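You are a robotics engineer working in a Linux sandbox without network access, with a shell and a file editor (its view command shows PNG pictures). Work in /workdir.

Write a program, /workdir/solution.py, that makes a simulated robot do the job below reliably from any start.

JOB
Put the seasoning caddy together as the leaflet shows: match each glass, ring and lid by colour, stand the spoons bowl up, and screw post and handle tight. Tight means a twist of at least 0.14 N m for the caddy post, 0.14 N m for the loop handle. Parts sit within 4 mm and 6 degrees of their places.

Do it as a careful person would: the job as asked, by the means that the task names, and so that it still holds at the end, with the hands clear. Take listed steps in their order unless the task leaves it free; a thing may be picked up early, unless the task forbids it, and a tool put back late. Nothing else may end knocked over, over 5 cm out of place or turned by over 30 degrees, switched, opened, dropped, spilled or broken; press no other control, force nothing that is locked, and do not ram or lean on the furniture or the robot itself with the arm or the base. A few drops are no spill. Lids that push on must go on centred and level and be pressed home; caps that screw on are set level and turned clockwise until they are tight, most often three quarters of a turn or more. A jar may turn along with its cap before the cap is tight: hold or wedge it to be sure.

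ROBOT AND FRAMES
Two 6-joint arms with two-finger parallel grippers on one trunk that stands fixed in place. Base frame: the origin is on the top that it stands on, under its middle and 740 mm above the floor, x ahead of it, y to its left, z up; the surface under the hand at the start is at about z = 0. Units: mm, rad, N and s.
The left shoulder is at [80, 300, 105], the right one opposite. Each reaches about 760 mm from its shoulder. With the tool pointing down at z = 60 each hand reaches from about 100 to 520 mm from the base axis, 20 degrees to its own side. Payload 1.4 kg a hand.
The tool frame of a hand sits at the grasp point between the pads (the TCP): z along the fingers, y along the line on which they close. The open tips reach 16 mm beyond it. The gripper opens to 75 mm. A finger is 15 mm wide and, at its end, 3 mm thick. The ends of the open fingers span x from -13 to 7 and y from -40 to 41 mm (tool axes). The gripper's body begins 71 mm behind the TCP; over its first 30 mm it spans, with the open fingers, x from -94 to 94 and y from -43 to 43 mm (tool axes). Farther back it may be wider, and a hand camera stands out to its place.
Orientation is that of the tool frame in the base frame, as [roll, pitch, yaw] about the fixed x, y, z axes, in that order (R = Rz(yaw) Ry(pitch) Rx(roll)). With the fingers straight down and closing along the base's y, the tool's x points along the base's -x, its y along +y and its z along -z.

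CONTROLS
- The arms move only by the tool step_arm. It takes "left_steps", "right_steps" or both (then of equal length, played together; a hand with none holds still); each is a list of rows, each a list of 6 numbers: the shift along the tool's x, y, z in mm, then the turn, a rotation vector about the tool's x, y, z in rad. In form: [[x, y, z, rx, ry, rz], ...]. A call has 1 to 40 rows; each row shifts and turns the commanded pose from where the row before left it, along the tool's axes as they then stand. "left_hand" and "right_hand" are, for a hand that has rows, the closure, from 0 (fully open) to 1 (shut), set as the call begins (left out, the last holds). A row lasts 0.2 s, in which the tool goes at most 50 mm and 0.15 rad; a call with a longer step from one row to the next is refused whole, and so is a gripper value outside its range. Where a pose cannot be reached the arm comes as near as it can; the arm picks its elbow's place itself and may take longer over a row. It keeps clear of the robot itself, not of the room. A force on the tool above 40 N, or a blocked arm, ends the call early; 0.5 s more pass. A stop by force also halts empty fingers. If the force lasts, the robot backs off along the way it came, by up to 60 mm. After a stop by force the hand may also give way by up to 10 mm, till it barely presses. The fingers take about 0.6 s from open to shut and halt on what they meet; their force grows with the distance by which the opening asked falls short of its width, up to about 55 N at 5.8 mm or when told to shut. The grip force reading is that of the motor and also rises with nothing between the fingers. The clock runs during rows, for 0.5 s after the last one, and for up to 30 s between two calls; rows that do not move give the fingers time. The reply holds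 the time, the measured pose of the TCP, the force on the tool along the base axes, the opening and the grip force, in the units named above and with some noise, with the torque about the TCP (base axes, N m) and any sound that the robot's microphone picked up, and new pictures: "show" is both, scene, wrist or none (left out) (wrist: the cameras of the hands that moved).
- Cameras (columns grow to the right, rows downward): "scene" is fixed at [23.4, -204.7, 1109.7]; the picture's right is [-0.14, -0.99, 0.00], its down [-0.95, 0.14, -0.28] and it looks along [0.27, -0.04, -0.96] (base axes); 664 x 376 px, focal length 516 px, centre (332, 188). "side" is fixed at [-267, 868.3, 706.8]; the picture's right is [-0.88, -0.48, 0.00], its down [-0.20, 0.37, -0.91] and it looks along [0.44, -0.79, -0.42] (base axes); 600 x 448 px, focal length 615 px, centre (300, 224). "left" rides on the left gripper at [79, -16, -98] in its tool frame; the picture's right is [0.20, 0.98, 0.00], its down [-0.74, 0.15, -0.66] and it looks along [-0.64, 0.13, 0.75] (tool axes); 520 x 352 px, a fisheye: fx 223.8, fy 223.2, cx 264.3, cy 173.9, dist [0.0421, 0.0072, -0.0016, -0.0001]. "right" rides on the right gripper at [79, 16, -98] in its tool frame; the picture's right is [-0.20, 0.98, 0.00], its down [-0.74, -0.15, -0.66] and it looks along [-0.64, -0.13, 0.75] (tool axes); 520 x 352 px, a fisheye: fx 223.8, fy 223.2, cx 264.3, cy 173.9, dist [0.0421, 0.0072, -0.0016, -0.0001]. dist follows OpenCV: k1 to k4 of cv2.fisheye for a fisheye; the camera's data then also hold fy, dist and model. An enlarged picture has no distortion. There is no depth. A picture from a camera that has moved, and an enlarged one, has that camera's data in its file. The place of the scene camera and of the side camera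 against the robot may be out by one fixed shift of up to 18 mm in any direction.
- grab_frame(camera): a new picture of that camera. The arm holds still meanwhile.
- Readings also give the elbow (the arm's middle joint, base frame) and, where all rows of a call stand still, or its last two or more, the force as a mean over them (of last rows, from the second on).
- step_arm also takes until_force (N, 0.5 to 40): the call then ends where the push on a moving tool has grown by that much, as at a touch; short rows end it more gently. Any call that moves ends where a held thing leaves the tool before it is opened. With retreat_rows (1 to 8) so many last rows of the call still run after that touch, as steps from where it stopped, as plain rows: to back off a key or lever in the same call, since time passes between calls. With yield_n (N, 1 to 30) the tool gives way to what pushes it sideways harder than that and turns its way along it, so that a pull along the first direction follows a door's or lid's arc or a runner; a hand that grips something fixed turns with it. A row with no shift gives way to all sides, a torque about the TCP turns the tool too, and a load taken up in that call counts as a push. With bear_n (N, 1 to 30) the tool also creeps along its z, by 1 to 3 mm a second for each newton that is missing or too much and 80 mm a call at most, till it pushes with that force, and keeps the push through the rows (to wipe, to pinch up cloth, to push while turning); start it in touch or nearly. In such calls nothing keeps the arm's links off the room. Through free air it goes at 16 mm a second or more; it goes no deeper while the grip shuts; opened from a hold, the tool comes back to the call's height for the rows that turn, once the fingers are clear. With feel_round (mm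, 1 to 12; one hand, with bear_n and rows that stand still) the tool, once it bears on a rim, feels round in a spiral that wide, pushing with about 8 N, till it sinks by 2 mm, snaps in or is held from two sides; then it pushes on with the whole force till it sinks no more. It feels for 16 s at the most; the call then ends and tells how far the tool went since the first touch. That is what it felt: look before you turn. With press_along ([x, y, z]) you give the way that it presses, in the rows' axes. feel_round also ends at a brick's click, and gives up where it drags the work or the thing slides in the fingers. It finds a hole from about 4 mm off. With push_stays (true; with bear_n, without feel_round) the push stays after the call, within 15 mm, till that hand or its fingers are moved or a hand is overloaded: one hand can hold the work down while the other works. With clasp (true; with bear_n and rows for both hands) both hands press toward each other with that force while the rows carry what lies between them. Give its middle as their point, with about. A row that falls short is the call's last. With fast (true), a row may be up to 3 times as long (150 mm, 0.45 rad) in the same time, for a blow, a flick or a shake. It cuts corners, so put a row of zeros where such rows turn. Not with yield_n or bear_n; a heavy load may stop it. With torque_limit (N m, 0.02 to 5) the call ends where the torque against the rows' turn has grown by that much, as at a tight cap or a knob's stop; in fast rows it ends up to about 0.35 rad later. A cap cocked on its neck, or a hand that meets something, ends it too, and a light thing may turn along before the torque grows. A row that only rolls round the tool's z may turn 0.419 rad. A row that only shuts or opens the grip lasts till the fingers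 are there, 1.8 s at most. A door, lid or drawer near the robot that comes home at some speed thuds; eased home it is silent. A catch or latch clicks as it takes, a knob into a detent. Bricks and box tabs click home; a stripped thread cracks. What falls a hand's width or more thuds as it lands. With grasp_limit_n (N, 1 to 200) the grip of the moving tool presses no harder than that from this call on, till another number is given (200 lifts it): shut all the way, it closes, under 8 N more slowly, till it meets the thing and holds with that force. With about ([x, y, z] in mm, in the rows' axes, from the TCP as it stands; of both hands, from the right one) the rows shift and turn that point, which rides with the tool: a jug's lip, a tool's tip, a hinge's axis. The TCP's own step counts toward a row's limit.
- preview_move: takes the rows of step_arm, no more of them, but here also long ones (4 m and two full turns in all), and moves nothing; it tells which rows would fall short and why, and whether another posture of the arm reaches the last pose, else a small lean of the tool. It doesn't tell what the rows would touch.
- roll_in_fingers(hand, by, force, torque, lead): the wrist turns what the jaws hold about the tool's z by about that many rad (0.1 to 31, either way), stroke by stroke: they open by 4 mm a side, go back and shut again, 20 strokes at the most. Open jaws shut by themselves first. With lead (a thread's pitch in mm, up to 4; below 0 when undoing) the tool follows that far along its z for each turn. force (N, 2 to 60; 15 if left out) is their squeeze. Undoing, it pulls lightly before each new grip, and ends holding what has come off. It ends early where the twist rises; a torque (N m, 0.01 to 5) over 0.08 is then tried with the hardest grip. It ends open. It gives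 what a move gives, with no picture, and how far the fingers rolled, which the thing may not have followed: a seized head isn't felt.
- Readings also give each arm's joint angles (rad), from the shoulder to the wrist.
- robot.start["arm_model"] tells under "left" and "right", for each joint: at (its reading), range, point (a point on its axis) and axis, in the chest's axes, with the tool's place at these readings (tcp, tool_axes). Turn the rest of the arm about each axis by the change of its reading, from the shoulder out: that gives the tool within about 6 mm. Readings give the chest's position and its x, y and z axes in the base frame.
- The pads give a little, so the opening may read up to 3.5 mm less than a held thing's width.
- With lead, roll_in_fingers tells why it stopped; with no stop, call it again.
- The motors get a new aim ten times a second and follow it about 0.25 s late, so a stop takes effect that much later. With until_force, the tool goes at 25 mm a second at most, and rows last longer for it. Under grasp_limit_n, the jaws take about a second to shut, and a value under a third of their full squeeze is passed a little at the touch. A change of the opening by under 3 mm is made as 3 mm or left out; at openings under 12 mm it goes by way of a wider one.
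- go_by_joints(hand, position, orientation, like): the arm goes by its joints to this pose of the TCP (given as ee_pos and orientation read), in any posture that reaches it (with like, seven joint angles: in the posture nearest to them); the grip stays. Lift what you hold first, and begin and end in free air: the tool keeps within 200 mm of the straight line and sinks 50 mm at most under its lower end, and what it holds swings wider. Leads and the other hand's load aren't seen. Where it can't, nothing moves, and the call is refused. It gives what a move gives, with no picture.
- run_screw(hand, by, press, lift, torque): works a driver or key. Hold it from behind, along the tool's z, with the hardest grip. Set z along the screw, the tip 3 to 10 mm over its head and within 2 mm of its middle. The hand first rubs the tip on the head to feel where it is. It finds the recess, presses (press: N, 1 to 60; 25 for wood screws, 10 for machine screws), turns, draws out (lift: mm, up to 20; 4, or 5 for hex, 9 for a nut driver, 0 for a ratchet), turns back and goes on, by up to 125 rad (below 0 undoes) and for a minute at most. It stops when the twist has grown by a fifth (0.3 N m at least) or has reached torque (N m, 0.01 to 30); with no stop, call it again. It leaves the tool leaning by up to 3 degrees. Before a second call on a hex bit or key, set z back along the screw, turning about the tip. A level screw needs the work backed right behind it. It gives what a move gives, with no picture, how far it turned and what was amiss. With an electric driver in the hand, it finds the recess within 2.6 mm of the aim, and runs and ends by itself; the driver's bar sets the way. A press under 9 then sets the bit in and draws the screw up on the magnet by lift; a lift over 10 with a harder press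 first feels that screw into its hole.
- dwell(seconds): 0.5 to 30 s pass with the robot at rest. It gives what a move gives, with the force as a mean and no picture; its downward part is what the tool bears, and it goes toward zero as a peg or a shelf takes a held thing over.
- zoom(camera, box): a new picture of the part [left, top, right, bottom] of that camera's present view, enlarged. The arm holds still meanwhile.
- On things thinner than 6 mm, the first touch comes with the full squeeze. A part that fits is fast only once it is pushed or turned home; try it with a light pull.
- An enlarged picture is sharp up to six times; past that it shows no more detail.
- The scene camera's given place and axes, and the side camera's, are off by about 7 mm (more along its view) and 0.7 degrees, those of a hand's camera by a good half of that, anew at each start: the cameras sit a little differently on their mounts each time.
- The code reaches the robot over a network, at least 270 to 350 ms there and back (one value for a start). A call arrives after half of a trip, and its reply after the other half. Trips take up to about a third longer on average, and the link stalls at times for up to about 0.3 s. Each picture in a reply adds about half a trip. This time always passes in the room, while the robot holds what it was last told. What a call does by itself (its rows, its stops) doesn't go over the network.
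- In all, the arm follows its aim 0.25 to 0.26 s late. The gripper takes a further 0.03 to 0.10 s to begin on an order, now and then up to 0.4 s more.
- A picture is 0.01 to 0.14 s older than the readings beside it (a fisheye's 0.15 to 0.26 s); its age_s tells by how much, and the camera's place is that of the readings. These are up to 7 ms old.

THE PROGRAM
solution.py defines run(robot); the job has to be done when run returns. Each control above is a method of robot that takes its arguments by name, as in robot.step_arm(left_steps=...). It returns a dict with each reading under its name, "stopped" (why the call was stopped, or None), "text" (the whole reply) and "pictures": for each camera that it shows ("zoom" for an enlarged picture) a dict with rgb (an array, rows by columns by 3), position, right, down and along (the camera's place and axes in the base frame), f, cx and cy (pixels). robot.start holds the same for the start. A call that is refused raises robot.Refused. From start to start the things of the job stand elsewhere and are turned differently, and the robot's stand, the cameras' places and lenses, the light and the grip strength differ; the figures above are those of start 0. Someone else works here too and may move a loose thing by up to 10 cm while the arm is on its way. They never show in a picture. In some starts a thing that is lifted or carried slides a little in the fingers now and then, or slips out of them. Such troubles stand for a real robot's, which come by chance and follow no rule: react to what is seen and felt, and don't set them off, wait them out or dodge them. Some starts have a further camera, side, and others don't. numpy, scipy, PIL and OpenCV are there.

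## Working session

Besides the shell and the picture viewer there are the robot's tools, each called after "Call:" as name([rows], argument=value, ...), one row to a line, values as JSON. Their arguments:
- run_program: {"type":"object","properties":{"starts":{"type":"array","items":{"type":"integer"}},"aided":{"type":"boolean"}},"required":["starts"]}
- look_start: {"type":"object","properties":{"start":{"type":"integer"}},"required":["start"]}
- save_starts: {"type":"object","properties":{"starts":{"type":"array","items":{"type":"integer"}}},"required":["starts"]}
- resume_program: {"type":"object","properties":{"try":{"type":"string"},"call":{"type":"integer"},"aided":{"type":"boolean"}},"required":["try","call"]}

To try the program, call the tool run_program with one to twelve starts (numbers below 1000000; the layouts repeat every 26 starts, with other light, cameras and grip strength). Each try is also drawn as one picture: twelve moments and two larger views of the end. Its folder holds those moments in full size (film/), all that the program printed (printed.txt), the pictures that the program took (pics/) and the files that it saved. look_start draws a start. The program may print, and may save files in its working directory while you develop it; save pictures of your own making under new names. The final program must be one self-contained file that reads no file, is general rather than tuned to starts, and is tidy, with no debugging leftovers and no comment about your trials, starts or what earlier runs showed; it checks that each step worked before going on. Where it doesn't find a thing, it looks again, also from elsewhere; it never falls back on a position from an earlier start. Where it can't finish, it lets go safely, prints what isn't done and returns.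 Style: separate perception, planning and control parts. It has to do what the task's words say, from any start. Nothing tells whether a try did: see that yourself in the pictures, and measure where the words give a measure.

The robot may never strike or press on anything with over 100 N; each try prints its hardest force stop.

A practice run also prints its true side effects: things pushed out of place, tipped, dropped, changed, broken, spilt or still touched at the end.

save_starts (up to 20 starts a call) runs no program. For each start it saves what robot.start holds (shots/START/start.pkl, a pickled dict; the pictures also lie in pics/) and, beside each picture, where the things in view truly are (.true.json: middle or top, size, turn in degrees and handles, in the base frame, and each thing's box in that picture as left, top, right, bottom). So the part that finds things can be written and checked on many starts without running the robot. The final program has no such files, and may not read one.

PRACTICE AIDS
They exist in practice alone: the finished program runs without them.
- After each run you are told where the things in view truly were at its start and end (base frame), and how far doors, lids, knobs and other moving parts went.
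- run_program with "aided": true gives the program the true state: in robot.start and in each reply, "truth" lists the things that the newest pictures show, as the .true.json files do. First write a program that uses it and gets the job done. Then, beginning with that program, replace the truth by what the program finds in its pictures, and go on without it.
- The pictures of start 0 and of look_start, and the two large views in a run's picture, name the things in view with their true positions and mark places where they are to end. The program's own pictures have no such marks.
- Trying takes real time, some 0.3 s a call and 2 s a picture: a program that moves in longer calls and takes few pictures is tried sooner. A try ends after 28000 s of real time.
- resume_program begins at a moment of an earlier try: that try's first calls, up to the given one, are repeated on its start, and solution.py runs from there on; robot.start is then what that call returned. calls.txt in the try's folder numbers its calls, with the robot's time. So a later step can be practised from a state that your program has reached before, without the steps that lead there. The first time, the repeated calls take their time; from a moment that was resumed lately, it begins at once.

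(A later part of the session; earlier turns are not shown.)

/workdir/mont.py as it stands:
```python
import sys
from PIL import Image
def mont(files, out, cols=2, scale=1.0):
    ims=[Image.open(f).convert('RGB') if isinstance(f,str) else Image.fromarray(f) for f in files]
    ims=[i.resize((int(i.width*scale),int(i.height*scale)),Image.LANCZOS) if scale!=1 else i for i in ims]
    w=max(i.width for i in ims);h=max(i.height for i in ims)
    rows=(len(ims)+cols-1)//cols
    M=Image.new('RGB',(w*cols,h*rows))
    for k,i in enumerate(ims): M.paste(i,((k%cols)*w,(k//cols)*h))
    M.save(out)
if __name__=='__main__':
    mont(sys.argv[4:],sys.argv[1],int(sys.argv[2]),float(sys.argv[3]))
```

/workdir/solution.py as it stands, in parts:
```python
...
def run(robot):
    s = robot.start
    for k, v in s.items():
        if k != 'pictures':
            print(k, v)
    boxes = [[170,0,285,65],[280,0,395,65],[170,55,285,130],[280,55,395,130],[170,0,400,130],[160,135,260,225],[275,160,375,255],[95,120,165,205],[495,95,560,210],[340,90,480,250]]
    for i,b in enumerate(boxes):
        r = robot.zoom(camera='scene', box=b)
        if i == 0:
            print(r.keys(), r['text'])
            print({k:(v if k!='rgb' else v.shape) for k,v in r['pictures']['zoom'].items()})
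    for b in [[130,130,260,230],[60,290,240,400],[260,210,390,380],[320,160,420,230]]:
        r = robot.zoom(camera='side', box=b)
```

View /workdir/tmp/a.png

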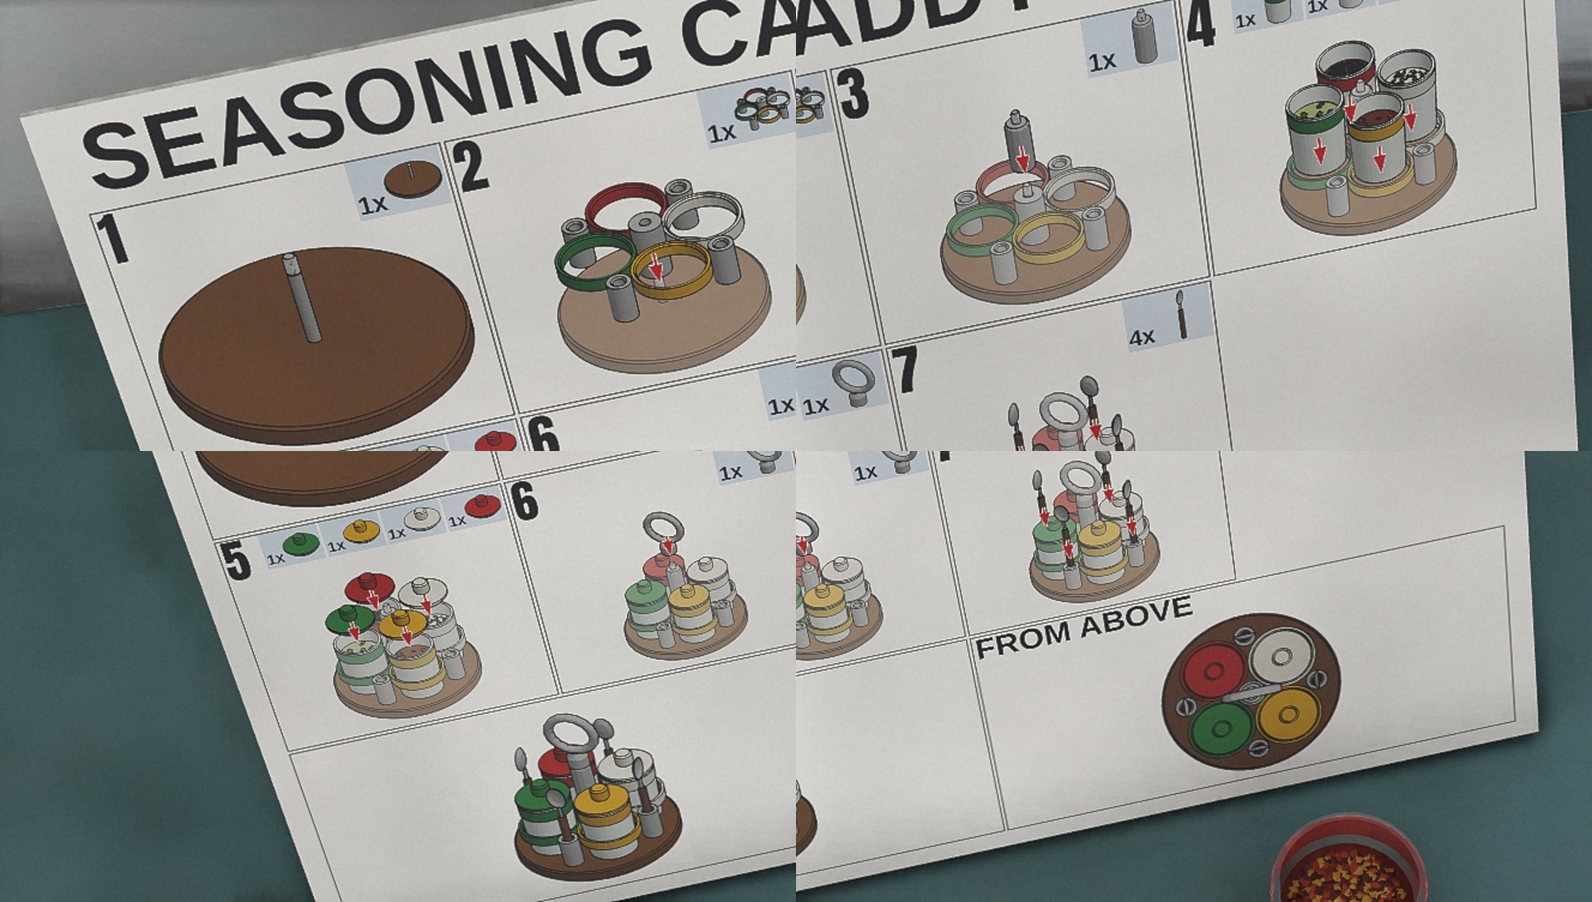

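View /workdir/tmp/b.png

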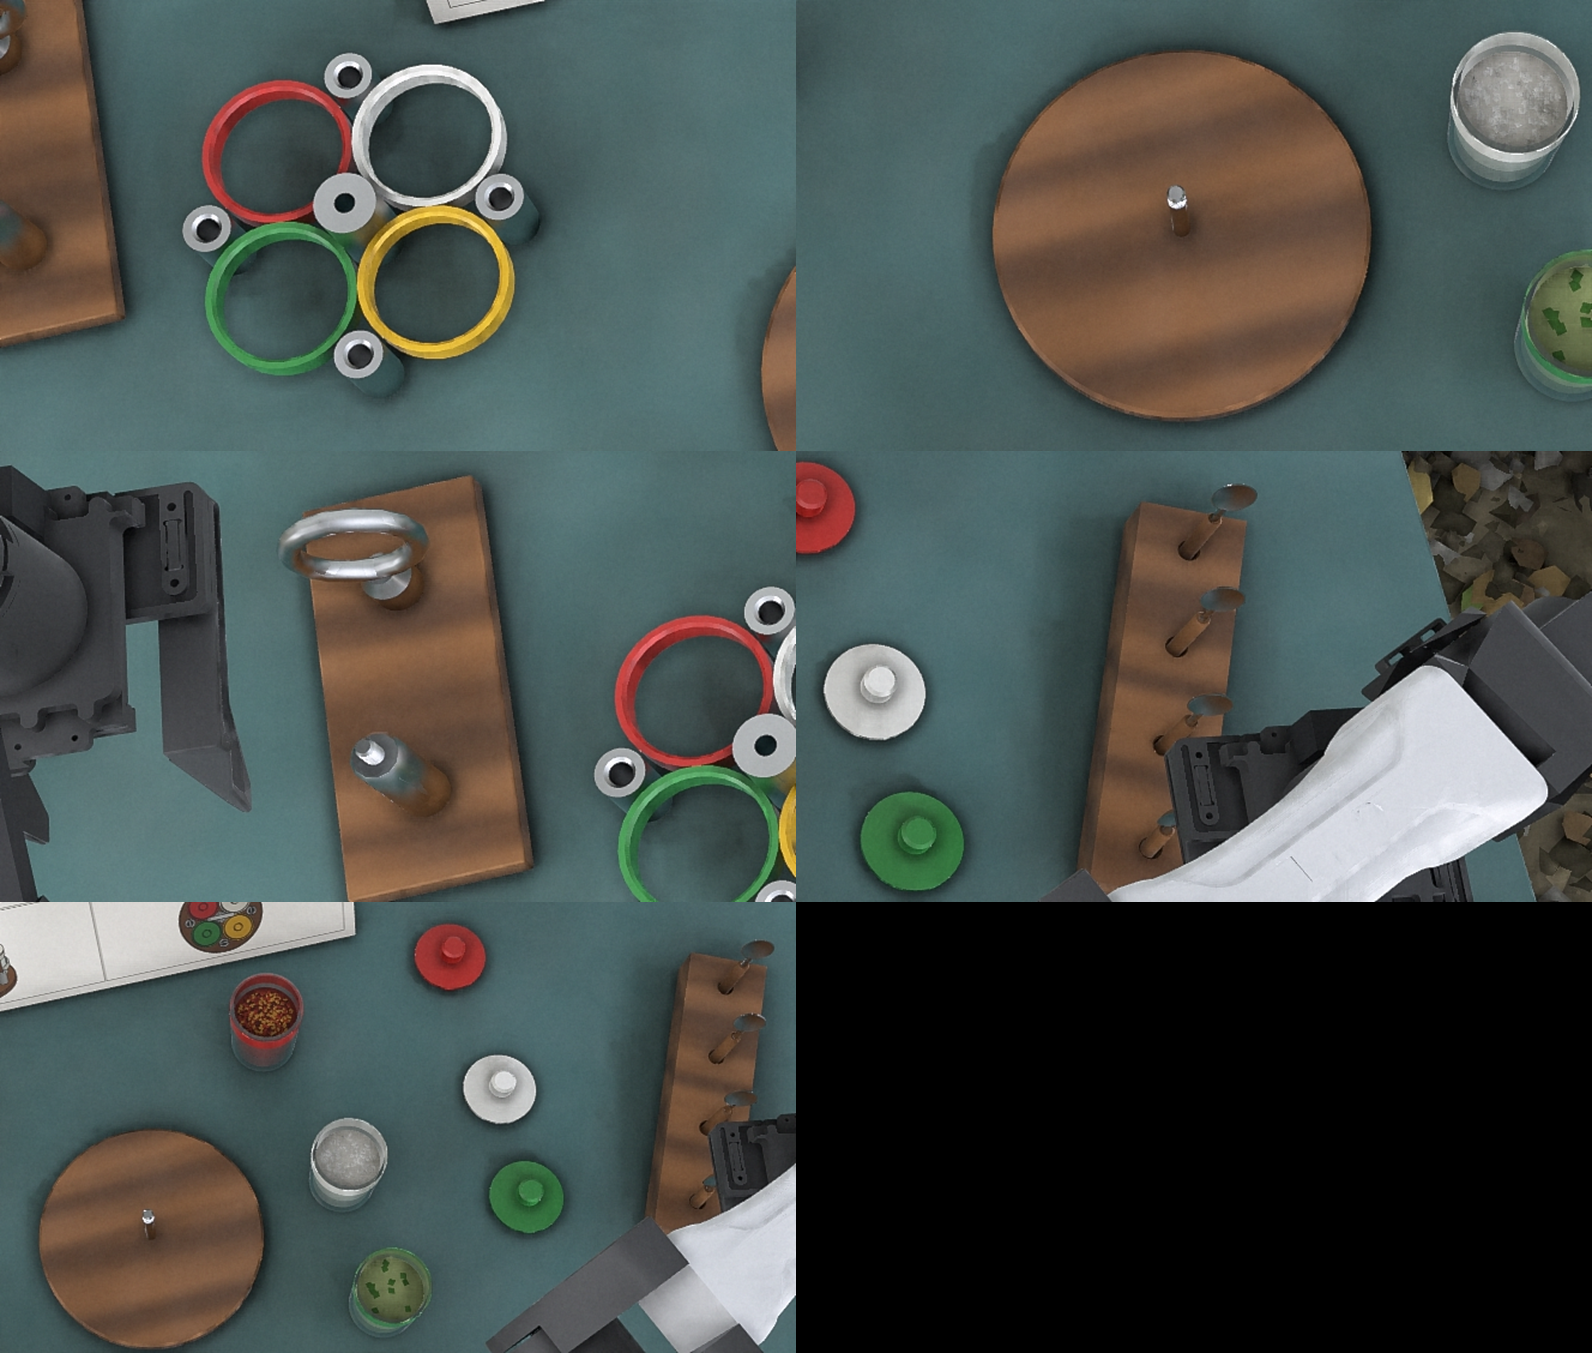

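View /workdir/tmp/c.png

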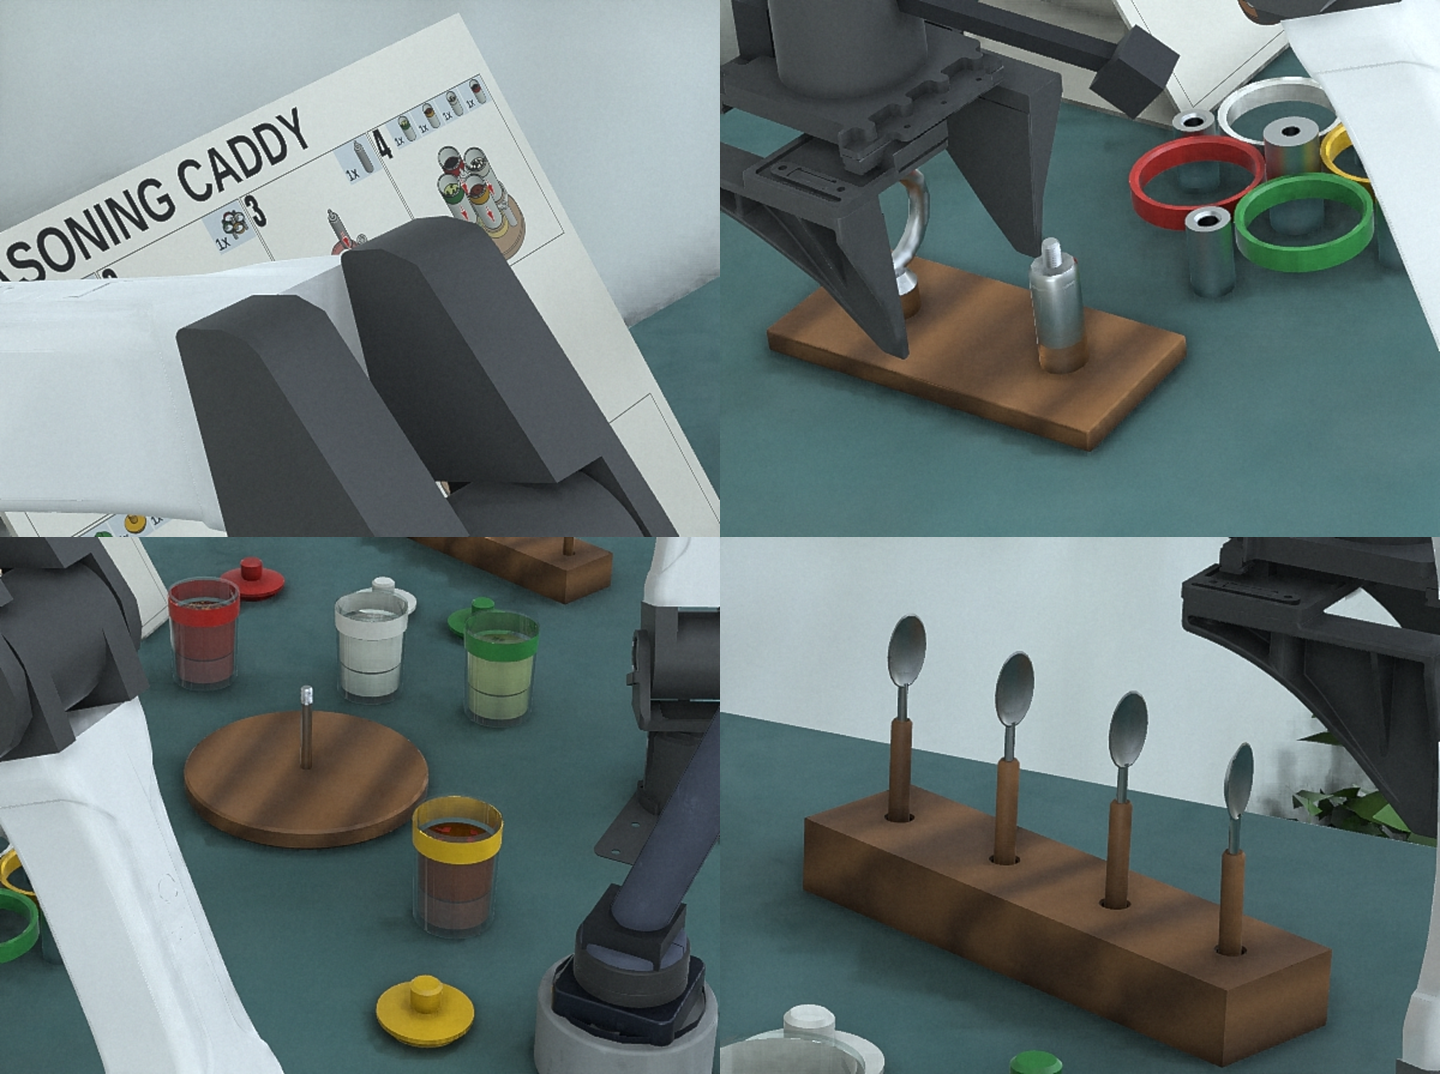

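```bash
cd /workdir; python3 mont.py tmp/a.png 3 0.9 $(for i in 1 2 3 4 5 6 7 8 9 10 11 12; do echo shots/$i/pics/000_scene.png; done); python3 - <<'EOF'
import pickle, json, numpy as np
for i in range(13):
    s=pickle.load(open(f'shots/{i}/start.pkl','rb'))
    t=json.load(open(f'shots/{i}/pics/000_scene.true.json'))['things']
    print(i, list(s['pictures']), s['left_ee_pos'], s['right_ee_pos'], s['chest position'], s['arm_model']['left']['point'][0], s['arm_model']['right']['point'][0])
    p=s['pictures']['scene']; print('   scene', p['position'], p['along'], p['f'], p['rgb'].shape)
    if 'side' in s['pictures']:
        p=s['pictures']['side']; print('   side', p['position'], p['along'], p['f'], p['rgb'].shape)
    p=s['pictures']['left']; print('   left',  p['f'], p['rgb'].shape, p.get('dist'))
    print('   ', '; '.join(f"{x['name'].replace('seasoning ','').replace(' glass','G')} {x['centre'][0]:.0f},{x['centre'][1]:.0f} y{x['yaw']:.0f}"+(f" t{x['tilt']}" if x['tilt'] else '') for x in t))
    print('   ', sorted(set((x['name'],tuple(x['size'])) for x in t)) if i<4 else '')
EOF
```

```text
0 ['scene', 'right', 'left', 'side'] [394.5, 295.8, 115.6] [186.2, -623.7, 123.3] [-0.1, 0.0, 105.1] [60.0, 300.0, -40.9] [60.0, -300.0, -40.9]
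   scene [  23.4 -204.7 1109.7] [ 0.2739 -0.0393 -0.9609] 516.2 (376, 664, 3)
   side [-267.   868.3  706.8] [ 0.439  -0.7946 -0.4194] 615.4 (448, 600, 3)
   left 223.8 (352, 520, 3) [ 0.0421  0.0072 -0.0016 -0.0001]
    caddy foot 305,-187 y-81; chilli flakesG 455,-298 y-88; red lid 505,-460 y-60; spoon 267,-598 y-95 t6; sugarG 331,-341 y-76; white lid 386,-477 y-60; spoon 324,-624 y-111; fish sauceG 144,-87 y-96; yellow lid 114,22 y-107; spoon 381,-644 y-111; vinegarG 228,-355 y-103; green lid 296,-481 y-80; spoon 437,-665 y-110; ring frame 405,66 y-92; caddy post 419,220 y-85; loop handle 513,229 y-85
    [('caddy foot', (174.0, 174.0, 80.0)), ('caddy post', (22.0, 22.0, 64.0)), ('chilli flakes glass', (55.0, 55.0, 76.0)), ('fish sauce glass', (55.0, 55.0, 76.0)), ('green lid', (57.0, 57.0, 29.0)), ('loop handle', (61.0, 22.0, 78.0)), ('red lid', (57.0, 57.0, 29.0)), ('ring frame', (149.0, 149.0, 52.0)), ('seasoning spoon', (22.0, 9.0, 115.0)), ('sugar glass', (55.0, 55.0, 76.0)), ('vinegar glass', (55.0, 55.0, 76.0)), ('white lid', (57.0, 57.0, 29.0)), ('yellow lid', (57.0, 57.0, 29.0))]
1 ['scene', 'right', 'left', 'side'] [395.6, 295.8, 127.9] [399.0, -295.5, 127.4] [0.0, -0.1, 105.0] [60.0, 300.0, -40.9] [60.0, -300.0, -40.9]
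   scene [ 207.7 -351.9 1448.5] [ 0.0776  0.1027 -0.9917] 436.9 (376, 664, 3)
   side [-408.4 -716.7  466.1] [ 0.7605  0.5159 -0.3944] 584.1 (448, 600, 3)
   left 223.8 (352, 520, 3) [ 0.0421  0.0072 -0.0016 -0.0001]
    caddy foot 256,-143 y-59; chilli flakesG 396,-353 y-106; red lid 412,-450 y-78; spoon 283,-539 y-89; sugarG 293,-324 y-79; white lid 286,-423 y-79; spoon 343,-538 y-89; fish sauceG 121,46 y-123; yellow lid 141,183 y-93; spoon 403,-537 y-89; vinegarG 185,-329 y-129; green lid 82,-435 y-122; spoon 463,-537 y-89; ring frame 351,100 y-89; caddy post 305,272 y-74; loop handle 397,298 y-74
    [('caddy foot', (174.0, 174.0, 80.0)), ('caddy post', (22.0, 22.0, 64.0)), ('chilli flakes glass', (55.0, 55.0, 76.0)), ('fish sauce glass', (55.0, 55.0, 76.0)), ('green lid', (57.0, 57.0, 29.0)), ('loop handle', (61.0, 22.0, 78.0)), ('red lid', (57.0, 57.0, 29.0)), ('ring frame', (149.0, 149.0, 52.0)), ('seasoning spoon', (22.0, 9.0, 115.0)), ('sugar glass', (55.0, 55.0, 76.0)), ('vinegar glass', (55.0, 55.0, 76.0)), ('white lid', (57.0, 57.0, 29.0)), ('yellow lid', (57.0, 57.0, 29.0))]
2 ['scene', 'right', 'left', 'side'] [393.4, 295.8, 116.4] [396.6, -295.6, 121.7] [0.2, 0.0, 105.0] [60.0, 300.0, -40.9] [60.0, -300.0, -40.9]
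   scene [  26.4  183.  1077.1] [ 0.2537 -0.1472 -0.956 ] 516.5 (376, 664, 3)
   side [ 48.9 983.9 362.8] [ 0.2866 -0.9147 -0.2848] 615.4 (448, 600, 3)
   left 223.8 (352, 520, 3) [ 0.0421  0.0072 -0.0016 -0.0001]
    caddy foot 345,16 y-105; chilli flakesG 475,-143 y-95; red lid 461,-223 y-84; spoon 311,-325 y-87; sugarG 356,-158 y-91; white lid 337,-235 y-85; spoon 371,-322 y-87; fish sauceG 174,260 y-69; yellow lid 150,360 y-103; spoon 431,-319 y-87; vinegarG 147,-105 y-124; green lid 226,-273 y-58; spoon 491,-316 y-87; ring frame 364,227 y-91; caddy post 271,461 y-50; loop handle 344,522 y-50
    [('caddy foot', (174.0, 174.0, 80.0)), ('caddy post', (22.0, 22.0, 64.0)), ('chilli flakes glass', (55.0, 55.0, 76.0)), ('fish sauce glass', (55.0, 55.0, 76.0)), ('green lid', (57.0, 57.0, 29.0)), ('loop handle', (61.0, 22.0, 78.0)), ('red lid', (57.0, 57.0, 29.0)), ('ring frame', (149.0, 149.0, 52.0)), ('seasoning spoon', (22.0, 9.0, 115.0)), ('sugar glass', (55.0, 55.0, 76.0)), ('vinegar glass', (55.0, 55.0, 76.0)), ('white lid', (57.0, 57.0, 29.0)), ('yellow lid', (57.0, 57.0, 29.0))]
3 ['scene', 'right', 'left', 'side'] [396.6, 295.8, 114.8] [397.3, -295.7, 120.6] [0.2, 0.1, 105.0] [60.0, 300.0, -40.9] [60.0, -300.0, -40.9]
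   scene [ -83.5 -342.3 1373.4] [ 0.282   0.1512 -0.9474] 516.5 (376, 664, 3)
   side [-326.8  684.8  410. ] [ 0.7291 -0.6315 -0.2639] 540.6 (448, 600, 3)
   left 223.8 (352, 520, 3) [ 0.0421  0.0072 -0.0016 -0.0001]
    caddy foot 385,2 y-104; chilli flakesG 439,-155 y-110; red lid 454,-249 y-111; spoon 308,-436 y-76; sugarG 345,-175 y-104; white lid 353,-262 y-71; spoon 367,-421 y-76; fish sauceG 134,101 y-73; yellow lid 214,248 y-82; spoon 425,-407 y-76; vinegarG 247,-156 y-106; green lid 183,-258 y-92; spoon 483,-392 y-76; ring frame 400,219 y-84; caddy post 375,396 y-63; loop handle 459,439 y-63
    [('caddy foot', (174.0, 174.0, 80.0)), ('caddy post', (22.0, 22.0, 64.0)), ('chilli flakes glass', (55.0, 55.0, 76.0)), ('fish sauce glass', (55.0, 55.0, 76.0)), ('green lid', (57.0, 57.0, 29.0)), ('loop handle', (61.0, 22.0, 78.0)), ('red lid', (57.0, 57.0, 29.0)), ('ring frame', (149.0, 149.0, 52.0)), ('seasoning spoon', (22.0, 9.0, 115.0)), ('sugar glass', (55.0, 55.0, 76.0)), ('vinegar glass', (55.0, 55.0, 76.0)), ('white lid', (57.0, 57.0, 29.0)), ('yellow lid', (57.0, 57.0, 29.0))]
4 ['scene', 'right', 'left', 'side'] [395.8, 296.0, 115.1] [396.9, -296.1, 120.8] [-0.0, 0.1, 105.1] [60.0, 300.0, -40.9] [60.0, -300.0, -40.9]
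   scene [ -74.2  -95.7 1092.7] [ 0.3395 -0.1074 -0.9344] 516.5 (376, 664, 3)
   side [  288.5 -1376.3   477.1] [-0.0931  0.9541 -0.2846] 615.4 (448, 600, 3)
   left 223.8 (352, 520, 3) [ 0.0421  0.0072 -0.0016 -0.0001]
    caddy foot 348,-126 y-78; chilli flakesG 468,-279 y-78; red lid 477,-364 y-88; spoon 191,-547 y-69; sugarG 348,-281 y-81; white lid 384,-397 y-95; spoon 247,-525 y-69; fish sauceG 148,48 y-52; yellow lid 237,217 y-99; spoon 303,-503 y-69; vinegarG 235,-288 y-76; green lid 253,-386 y-104; spoon 359,-482 y-69; ring frame 401,85 y-95; caddy post 354,328 y-112; loop handle 442,292 y-112
    
5 ['scene', 'right', 'left', 'side'] [397.8, 295.9, 105.2] [397.1, -295.9, 121.4] [0.0, 0.1, 104.9] [60.0, 300.0, -40.9] [60.0, -300.0, -40.9]
   scene [ 478.3 -563.8 1397.3] [-0.1821  0.2281 -0.9565] 516.5 (376, 664, 3)
   side [ -807.1 -1941.    953.8] [ 0.4849  0.7892 -0.3769] 615.4 (448, 600, 3)
   left 223.8 (352, 520, 3) [ 0.0421  0.0072 -0.0016 -0.0001]
    caddy foot 326,-123 y-114; chilli flakesG 409,-309 y-102; red lid 447,-427 y-59; spoon 159,-478 y-119; sugarG 318,-291 y-88; white lid 343,-395 y-89; spoon 212,-507 y-119; fish sauceG 244,54 y-59; yellow lid 127,108 y-60; spoon 264,-537 y-119; vinegarG 242,-296 y-91; green lid 221,-378 y-125; spoon 317,-566 y-119; ring frame 406,136 y-91; caddy post 371,280 y-89; loop handle 466,281 y-89
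    
6 ['scene', 'right', 'left', 'side'] [396.8, 295.7, 115.4] [398.4, -295.9, 120.5] [0.1, 0.1, 105.1] [60.0, 300.0, -40.9] [60.0, -300.0, -40.9]
   scene [ 4.8380e+02 -9.0000e-01  1.4974e+03] [-0.1417 -0.0438 -0.9889] 516.5 (376, 664, 3)
   side [ -310.8 -1542.3   637.2] [ 0.3947  0.8633 -0.3145] 615.4 (448, 600, 3)
   left 223.8 (352, 520, 3) [ 0.0421  0.0072 -0.0016 -0.0001]
    caddy foot 340,-6 y-83; chilli flakesG 445,-149 y-88; red lid 439,-233 y-90; spoon 342,-477 y-60; sugarG 342,-172 y-112; white lid 358,-253 y-92; spoon 394,-447 y-60; fish sauceG 139,116 y-53; yellow lid 208,271 y-75; spoon 447,-417 y-60; vinegarG 236,-194 y-103; green lid 197,-301 y-66; spoon 499,-387 y-60; ring frame 471,237 y-93; caddy post 311,448 y-97; loop handle 405,436 y-97
    
7 ['scene', 'right', 'left', 'side'] [396.3, 296.4, 114.9] [397.4, -295.7, 120.5] [0.2, 0.1, 104.9] [60.0, 300.0, -40.9] [60.0, -300.0, -40.9]
   scene [  76.1  278.7 1057.7] [ 0.2159 -0.349  -0.9119] 400.8 (376, 664, 3)
   side [ 199.2 -903.4  433.7] [ 0.0448  0.9247 -0.3781] 578.5 (448, 600, 3)
   left 223.8 (352, 520, 3) [ 0.0421  0.0072 -0.0016 -0.0001]
    caddy foot 385,10 y-66; chilli flakesG 433,-193 y-116; red lid 532,-281 y-86; spoon 257,-428 y-72; sugarG 298,-191 y-74; white lid 406,-279 y-90; spoon 314,-409 y-72; fish sauceG 155,82 y-117; yellow lid 194,294 y-70; spoon 371,-390 y-72; vinegarG 191,-160 y-119; green lid 180,-273 y-83; spoon 428,-371 y-72; ring frame 399,240 y-87; caddy post 373,395 y-89; loop handle 468,397 y-89
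    
8 ['scene', 'right', 'left', 'side'] [393.8, 295.8, 115.1] [397.0, -295.9, 120.5] [-0.2, -0.0, 104.9] [60.0, 300.0, -40.9] [60.0, -300.0, -40.9]
   scene [  70.4 -100.7 1107.9] [ 0.2548 -0.0927 -0.9625] 516.5 (376, 664, 3)
   side [  -4.6 -954.9  527.1] [ 0.3668  0.8033 -0.4692] 615.4 (448, 600, 3)
   left 223.8 (352, 520, 3) [ 0.0421  0.0072 -0.0016 -0.0001]
    caddy foot 364,-128 y-76; chilli flakesG 402,-293 y-87; red lid 447,-387 y-101; spoon 249,-496 y-108; sugarG 329,-300 y-90; white lid 360,-403 y-100; spoon 306,-514 y-108; fish sauceG 169,39 y-52; yellow lid 200,192 y-89; spoon 363,-533 y-108; vinegarG 166,-219 y-87; green lid 183,-331 y-84; spoon 420,-552 y-108; ring frame 376,115 y-93; caddy post 381,304 y-105; loop handle 472,279 y-105
    
9 ['scene', 'right', 'left', 'side'] [398.0, 296.0, 117.7] [397.8, -295.6, 120.7] [0.1, -0.2, 105.2] [60.0, 300.0, -40.9] [60.0, -300.0, -40.9]
   scene [  31.1 -161.3 1138.8] [ 0.1866 -0.0153 -0.9823] 488.3 (376, 664, 3)
   side [-176.8 -917.5  506.4] [ 0.5084  0.7449 -0.432 ] 615.4 (448, 600, 3)
   left 223.8 (352, 520, 3) [ 0.0421  0.0072 -0.0016 -0.0001]
    caddy foot 352,-120 y-108; chilli flakesG 441,-296 y-83; red lid 512,-410 y-93; spoon 167,-479 y-120; sugarG 277,-303 y-72; white lid 423,-424 y-74; spoon 219,-508 y-120; fish sauceG 175,42 y-53; yellow lid 109,157 y-87; spoon 272,-538 y-120; vinegarG 190,-253 y-88; green lid 251,-388 y-95; spoon 324,-568 y-120; ring frame 406,159 y-89; caddy post 354,303 y-59; loop handle 436,352 y-59
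    
10 ['scene', 'right', 'left', 'side'] [398.4, 295.4, 115.3] [396.9, -296.0, 121.2] [-0.0, -0.1, 105.1] [60.0, 300.0, -40.9] [60.0, -300.0, -40.9]
   scene [ 321.9  217.7 1128.4] [-0.0307 -0.2338 -0.9718] 311.2 (376, 664, 3)
   side [ -608.6 -1401.1   572.7] [ 0.5621  0.7904 -0.2435] 615.4 (448, 600, 3)
   left 223.8 (352, 520, 3) [ 0.0421  0.0072 -0.0016 -0.0001]
    caddy foot 330,25 y-77; chilli flakesG 419,-206 y-117; red lid 510,-310 y-109; spoon 251,-422 y-79; sugarG 325,-143 y-122; white lid 373,-291 y-82; spoon 310,-411 y-79; fish sauceG 253,193 y-89; yellow lid 234,321 y-65; spoon 369,-400 y-79; vinegarG 136,-111 y-100; green lid 153,-204 y-85; spoon 428,-389 y-79; ring frame 376,244 y-92; caddy post 177,430 y-90; loop handle 272,429 y-90
    
11 ['scene', 'right', 'left', 'side'] [398.6, 296.3, 118.0] [398.4, -295.9, 120.0] [-0.0, 0.1, 105.1] [60.0, 300.0, -40.9] [60.0, -300.0, -40.9]
   scene [ 325.7  269.1 1072.7] [-0.06   -0.2903 -0.9551] 300.6 (376, 664, 3)
   side [-581.   898.3  379.9] [ 0.7013 -0.6887 -0.184 ] 615.4 (448, 600, 3)
   left 223.8 (352, 520, 3) [ 0.0421  0.0072 -0.0016 -0.0001]
    caddy foot 302,25 y-70; chilli flakesG 437,-181 y-85; red lid 443,-257 y-94; spoon 290,-379 y-120; sugarG 347,-193 y-78; white lid 331,-273 y-96; spoon 342,-409 y-120; fish sauceG 121,126 y-86; yellow lid 259,357 y-96; spoon 394,-439 y-120; vinegarG 209,-170 y-113; green lid 192,-260 y-61; spoon 446,-469 y-120; ring frame 400,230 y-90; caddy post 382,369 y-83; loop handle 476,380 y-83
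    
12 ['scene', 'right', 'left', 'side'] [396.3, 295.6, 119.4] [159.1, -541.7, 123.9] [0.1, 0.1, 105.1] [60.0, 300.0, -40.9] [60.0, -300.0, -40.9]
   scene [ -46.2 -233.6 1056.3] [ 0.299   0.0437 -0.9532] 516.5 (376, 664, 3)
   side [ 584.7 -983.1  379.4] [-0.4584  0.8334 -0.3086] 578.1 (448, 600, 3)
   left 223.8 (352, 520, 3) [ 0.0421  0.0072 -0.0016 -0.0001]
    caddy foot 270,-142 y-73; chilli flakesG 382,-335 y-70; red lid 510,-379 y-126; spoon 294,-522 y-100; sugarG 270,-332 y-69; white lid 291,-420 y-101; spoon 354,-533 y-100; fish sauceG 202,34 y-61; yellow lid 103,148 y-52; spoon 413,-543 y-100; vinegarG 161,-328 y-119; green lid 162,-455 y-65; spoon 472,-553 y-100; ring frame 342,72 y-88; caddy post 189,270 y-63; loop handle 274,313 y-63
    
```

View /workdir/tmp/a.png

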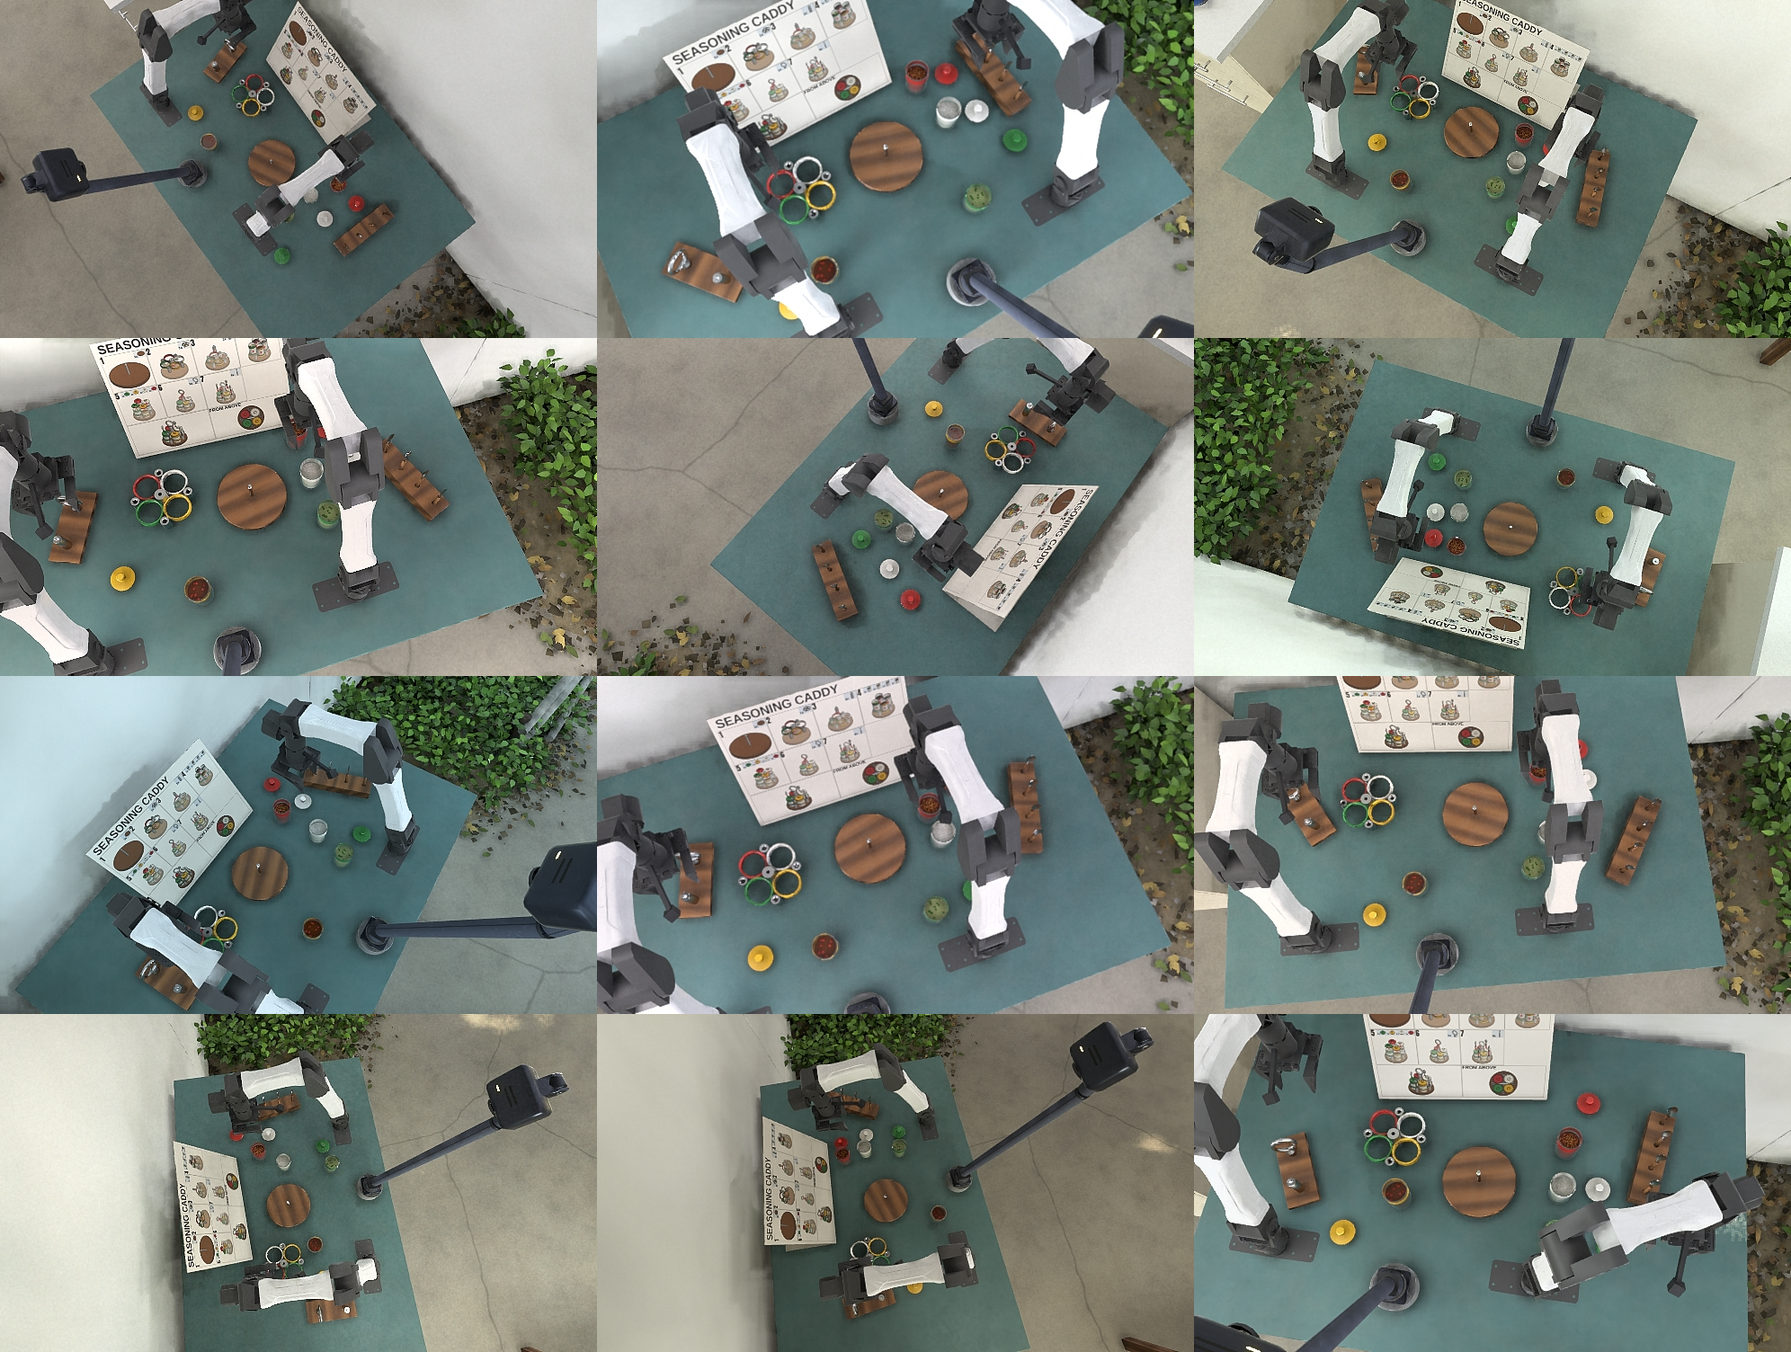

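```bash
cd /workdir
python3 - <<'EOF'
import pickle, numpy as np
from scipy.spatial.transform import Rotation as Rot
np.set_printoptions(precision=4, suppress=True, linewidth=150)
for i in (0,1,5,12):
  s=pickle.load(open(f'shots/{i}/start.pkl','rb'))
  for h in ('left','right'):
    m=s['arm_model'][h]
    at=np.array(m['at']);P=np.array(m['point']);A=np.array(m['axis'])
    q0=np.array([0,0,0,np.pi/2,np.pi/2,np.pi/2,0])
    # move to q0
    T=np.eye(4);P2=[];A2=[]
    for k in range(7):
        P2.append(T[:3,:3]@P[k]+T[:3,3]);A2.append(T[:3,:3]@A[k])
        if k==2: continue
        R=Rot.from_rotvec(A[k]/np.linalg.norm(A[k])*(q0[k]-at[k])).as_matrix()
        M=np.eye(4);M[:3,:3]=R;M[:3,3]=P[k]-R@P[k];T=T@M
    print(i,h,'\n',np.c_[np.array(P2),np.array(A2)] if i==0 else '',T[:3,:3]@m['tcp']+T[:3,3],(T[:3,:3]@np.array(m['tool_axes']).T).ravel())
EOF
```

```text
0 left 
 [[ 60.     300.     -40.9      0.       0.      -1.    ]
 [ 80.001  299.957    0.       0.       1.       0.    ]
 [ 80.001  299.957    0.       0.       0.       0.    ]
 [ 79.9719 299.9489 264.0547   0.       1.       0.    ]
 [324.9704 299.9275 324.0945   0.       1.       0.    ]
 [364.4629 300.0218 250.0227   1.      -0.0001   0.    ]
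 [324.991  300.02   214.7553  -0.      -0.0001   1.    ]] [280.9801 299.985   83.7281] [-1.     -0.      0.      0.      1.      0.0001 -0.0001  0.     -1.    ]
0 right 
 [[  60.     -300.      -40.9       0.        0.        1.    ]
 [  80.0412 -299.9786    0.        0.0001    1.        0.    ]
 [  80.0412 -299.9786    0.        0.        0.        0.    ]
 [  80.047  -299.9706  264.0374    0.0001    1.       -0.    ]
 [ 325.0301 -300.0272  324.0012    0.0001    1.       -0.    ]
 [ 364.5048 -300.0311  250.0256   -1.        0.0001    0.    ]
 [ 324.9764 -300.0594  214.6957    0.       -0.       -1.    ]] [ 281.0531 -300.0979   83.694 ] [-1.  0.  0.  0.  1. -0.  0. -0. -1.]
1 left 
  [281.005  299.9586  83.7013] [-1.      0.      0.0001 -0.      1.      0.     -0.0001 -0.     -1.    ]
1 right 
  [ 281.0247 -300.0035   83.7782] [-1.      0.      0.0001 -0.0001  1.     -0.0001 -0.0001 -0.0001 -1.    ]
5 left 
  [280.9554 300.0568  83.8069] [-1.     -0.      0.0001 -0.      1.      0.0001  0.      0.0001 -1.    ]
5 right 
  [ 281.033  -300.0229   83.749 ] [-1.     -0.     -0.     -0.0001  1.      0.0001  0.      0.     -1.    ]
12 left 
  [281.004  300.0092  83.6945] [-1.      0.0001  0.      0.      1.     -0.      0.0001  0.     -1.    ]
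12 right 
  [ 281.0195 -300.0311   83.7629] [-1.      0.      0.      0.0001  1.     -0.     -0.0001 -0.0001 -1.    ]
```

```bash
mkdir -p /workdir/exp; cd /workdir; cat > exp/base.py <<'EOF'
import math, pickle, time
import numpy as np
import cv2
from scipy.spatial.transform import Rotation

def rotvec(v): return Rotation.from_rotvec(np.asarray(v, float)).as_matrix()
def logrot(R): return Rotation.from_matrix(R).as_rotvec()
def rot_x(a): return rotvec([a,0,0])
def rot_y(a): return rotvec([0,a,0])
def rot_z(a): return rotvec([0,0,a])
def pose(R, p):
    T = np.eye(4); T[:3,:3] = R; T[:3,3] = p; return T
def inv(T): return pose(T[:3,:3].T, -T[:3,:3].T @ T[:3,3])
DOWN = np.diag([-1.0, 1.0, -1.0])
def tool_rot(heading, tilt=0.0, lean=0.0):
    """heading: direction from camera to fingers; tilt: fingers swing that way"""
    return rot_z(heading) @ rot_y(-tilt) @ rot_x(lean) @ DOWN
BASE = {'left': np.array([60.,300.,105.]), 'right': np.array([60.,-300.,105.])}
FORE = math.hypot(245, 60); FORE_A = math.atan2(60,245)
def fk(hand, q):
    """q: 6 joint readings"""
    s = -1 if hand == 'left' else 1
    T = pose(rot_z(s*q[0]), BASE[hand])
    T = T @ pose(rot_y(q[1]), [20,0,0]) @ pose(rot_y(q[2]-np.pi/2), [0,0,264]) @ pose(rot_y(q[3]-np.pi/2), [245,0,60])
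    T = T @ pose(rot_x(-s*(q[4]-np.pi/2)), [0,0,-74]) @ pose(rot_z(-s*q[5]), [0,0,0]) @ pose(DOWN, [-44,0,-166.3])
    return T
LO = np.array([-2.58309,-1.53589,0.03491,-1.53589,0.03491,-2.05949]); HI = np.array([3.01942,2.05949,3.05433,1.53589,3.10669,2.05949])
def ik(hand, T):
    s = -1 if hand == 'left' else 1
    W = T[:3,3] + T[:3,:3] @ [-44,0,-166.3] - BASE[hand]
    a = math.atan2(W[1], W[0])
    M = rot_z(-a) @ T[:3,:3] @ DOWN
    p, r, y = Rotation.from_matrix(M).as_euler('YXZ')
    x = math.hypot(W[0], W[1]) - 20 + 74*math.sin(p); z = W[2] + 74*math.cos(p)
    d = math.hypot(x, z)
    c = (264**2 + d*d - FORE**2)/(2*264*d)
    if abs(c) > 1: return None, d
    q1 = math.atan2(x, z) - math.acos(c)
    ex, ez = x - 264*math.sin(q1), z - 264*math.cos(q1)
    f = FORE_A - math.atan2(ez, ex)
    q = np.array([s*a, q1, f - q1 + np.pi/2, p - f + np.pi/2, np.pi/2 - s*r, -s*y])
    return q, d
def read_pose(r, hand):
    return pose(Rotation.from_euler('xyz', r[hand+'_orientation']).as_matrix(), r[hand+'_ee_pos'])
def read_q(r, hand):
    q = r[hand+'_joint angles']; return np.array([q[0],q[1],q[3],q[4],q[5],q[6]])
def rows_between(A, B, step=30., turn=0.1, n=None):
    dp = B[:3,3]-A[:3,3]; w = logrot(A[:3,:3].T @ B[:3,:3])
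    if n is None: n = max(1, int(math.ceil(max(np.linalg.norm(dp)/step, np.linalg.norm(w)/turn))))
    rows = []
    for k in range(n):
        R = A[:3,:3] @ rotvec(w*k/n)
        rows.append([float(v) for v in np.r_[R.T @ dp/n, w/n]])
    return rows
LOG = []
def keep(tag, r, **kw):
    d = {k:v for k,v in r.items() if k != 'truth'}
    d['tag'] = tag; d.update(kw)
    if 'truth' in r: d['truth'] = r['truth']
    LOG.append(d); return r
def dump():
    pickle.dump(LOG, open('log.pkl','wb'))
np.set_printoptions(precision=2, suppress=True, linewidth=170)
class Arm:
    def __init__(s, robot, hand):
        s.robot, s.hand = robot, hand
        s.r = robot.start; s.cmd = read_pose(s.r, hand)
    @property
    def T(s): return read_pose(s.r, s.hand)
    def rows(s, rows, grip=None, **kw):
        a = {s.hand+'_steps': rows}
        if grip is not None: a[s.hand+'_hand'] = grip
        s.r = s.robot.step_arm(**a, **kw)
        for row in rows: s.cmd = s.cmd @ pose(rotvec(row[3:]), row[:3])
        if s.r['stopped']: print('STOPPED', s.r['stopped'])
        return s.r
    def go(s, T, step=30., turn=0.1, still=0, **kw):
        return s.rows(rows_between(s.cmd, T, step, turn) + [[0]*6]*still, **kw)
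    def err(s, T=None):
        T = s.cmd if T is None else T
        return np.r_[s.T[:3,3]-T[:3,3], np.degrees(logrot(s.T[:3,:3] @ T[:3,:3].T))]
EOF
python3 - <<'EOF'
exec(open('/workdir/exp/base.py').read())
for i in (0,12):
  s=pickle.load(open(f'shots/{i}/start.pkl','rb'))
  for h in ('left','right'):
    q=read_q(s,h);T=read_pose(s,h);F=fk(h,q)
    print(F[:3,3]-T[:3,3],logrot(F[:3,:3].T@T[:3,:3])*57, (ik(h,T)[0]-q)*57)
q=np.array([.3,.5,1.,1.2,1.2,.8])
for h in ('left','right'): print(ik(h,fk(h,q)))
# minimal tilt for reach
for r in (300,350,400,450,500,550):
    out=[]
    for z in (20,70,120,170,220,270):
        ok=[t for t in range(-30,90) if (lambda q,d: q is not None and d<505 and (q>LO).all() and (q<HI).all())(*ik('left',pose(tool_rot(0,np.radians(t)),[60+r,300,z])))]
        out.append((ok[0],ok[-1]) if ok else None)
    print(r,out)
for r in (100,150,200,250):
    out=[]
    for z in (20,70,120,170,220,270):
        ok=[t for t in range(-30,90) if (lambda q,d: q is not None and d<505 and (q>LO).all() and (q<HI).all())(*ik('left',pose(tool_rot(0,np.radians(t)),[60+r,300,z])))]
        out.append((ok[0],ok[-1]) if ok else None)
    print(r,out)
EOF
```

```text
[-0.16 -0.05 -0.14] [ 0.06 -0.08 -0.03] [-0.04 -0.04  0.02 -0.06 -0.06 -0.  ]
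[-0.24  0.11 -0.02] [ 0.09 -0.02 -0.03] [ 0.04 -0.04  0.05 -0.1   0.03  0.01]
[ 0.66 -0.49  0.27] [-0.    0.14 -0.09] [-0.08 -0.02  0.12  0.05  0.    0.01]
[-0.06 -0.2  -0.  ] [ 0.02 -0.06  0.03] [ 0.01 -0.07  0.06 -0.04 -0.04  0.04]
(array([0.3, 0.5, 1. , 1.2, 1.2, 0.8]), 479.4500047823721)
(array([0.3, 0.5, 1. , 1.2, 1.2, 0.8]), 479.4500047823721)
300 [(-29, 68), (-20, 76), (-10, 86), (1, 89), (12, 89), (23, 89)]
350 [(-20, 79), (-13, 88), (-5, 89), (5, 89), (15, 89), (24, 89)]
400 [(-12, 82), (-6, 89), (2, 89), (10, 89), (19, 89), (28, 89)]
450 [(-1, 86), (4, 89), (10, 89), (18, 89), (27, 89), (36, 89)]
500 [(11, 89), (16, 89), (21, 89), (28, 89), (36, 89), (44, 89)]
550 [(22, 89), (27, 89), (32, 89), (38, 89), (45, 89), (53, 89)]
100 [(-30, 40), (-30, 46), (-18, 50), (11, 50), (29, 50), (41, 50)]
150 [(-30, 50), (-30, 56), (-20, 62), (1, 70), (18, 75), (31, 75)]
200 [(-30, 56), (-30, 68), (-18, 74), (-2, 81), (12, 89), (26, 89)]
250 [(-30, 60), (-27, 71), (-15, 83), (-2, 89), (11, 89), (23, 89)]
```

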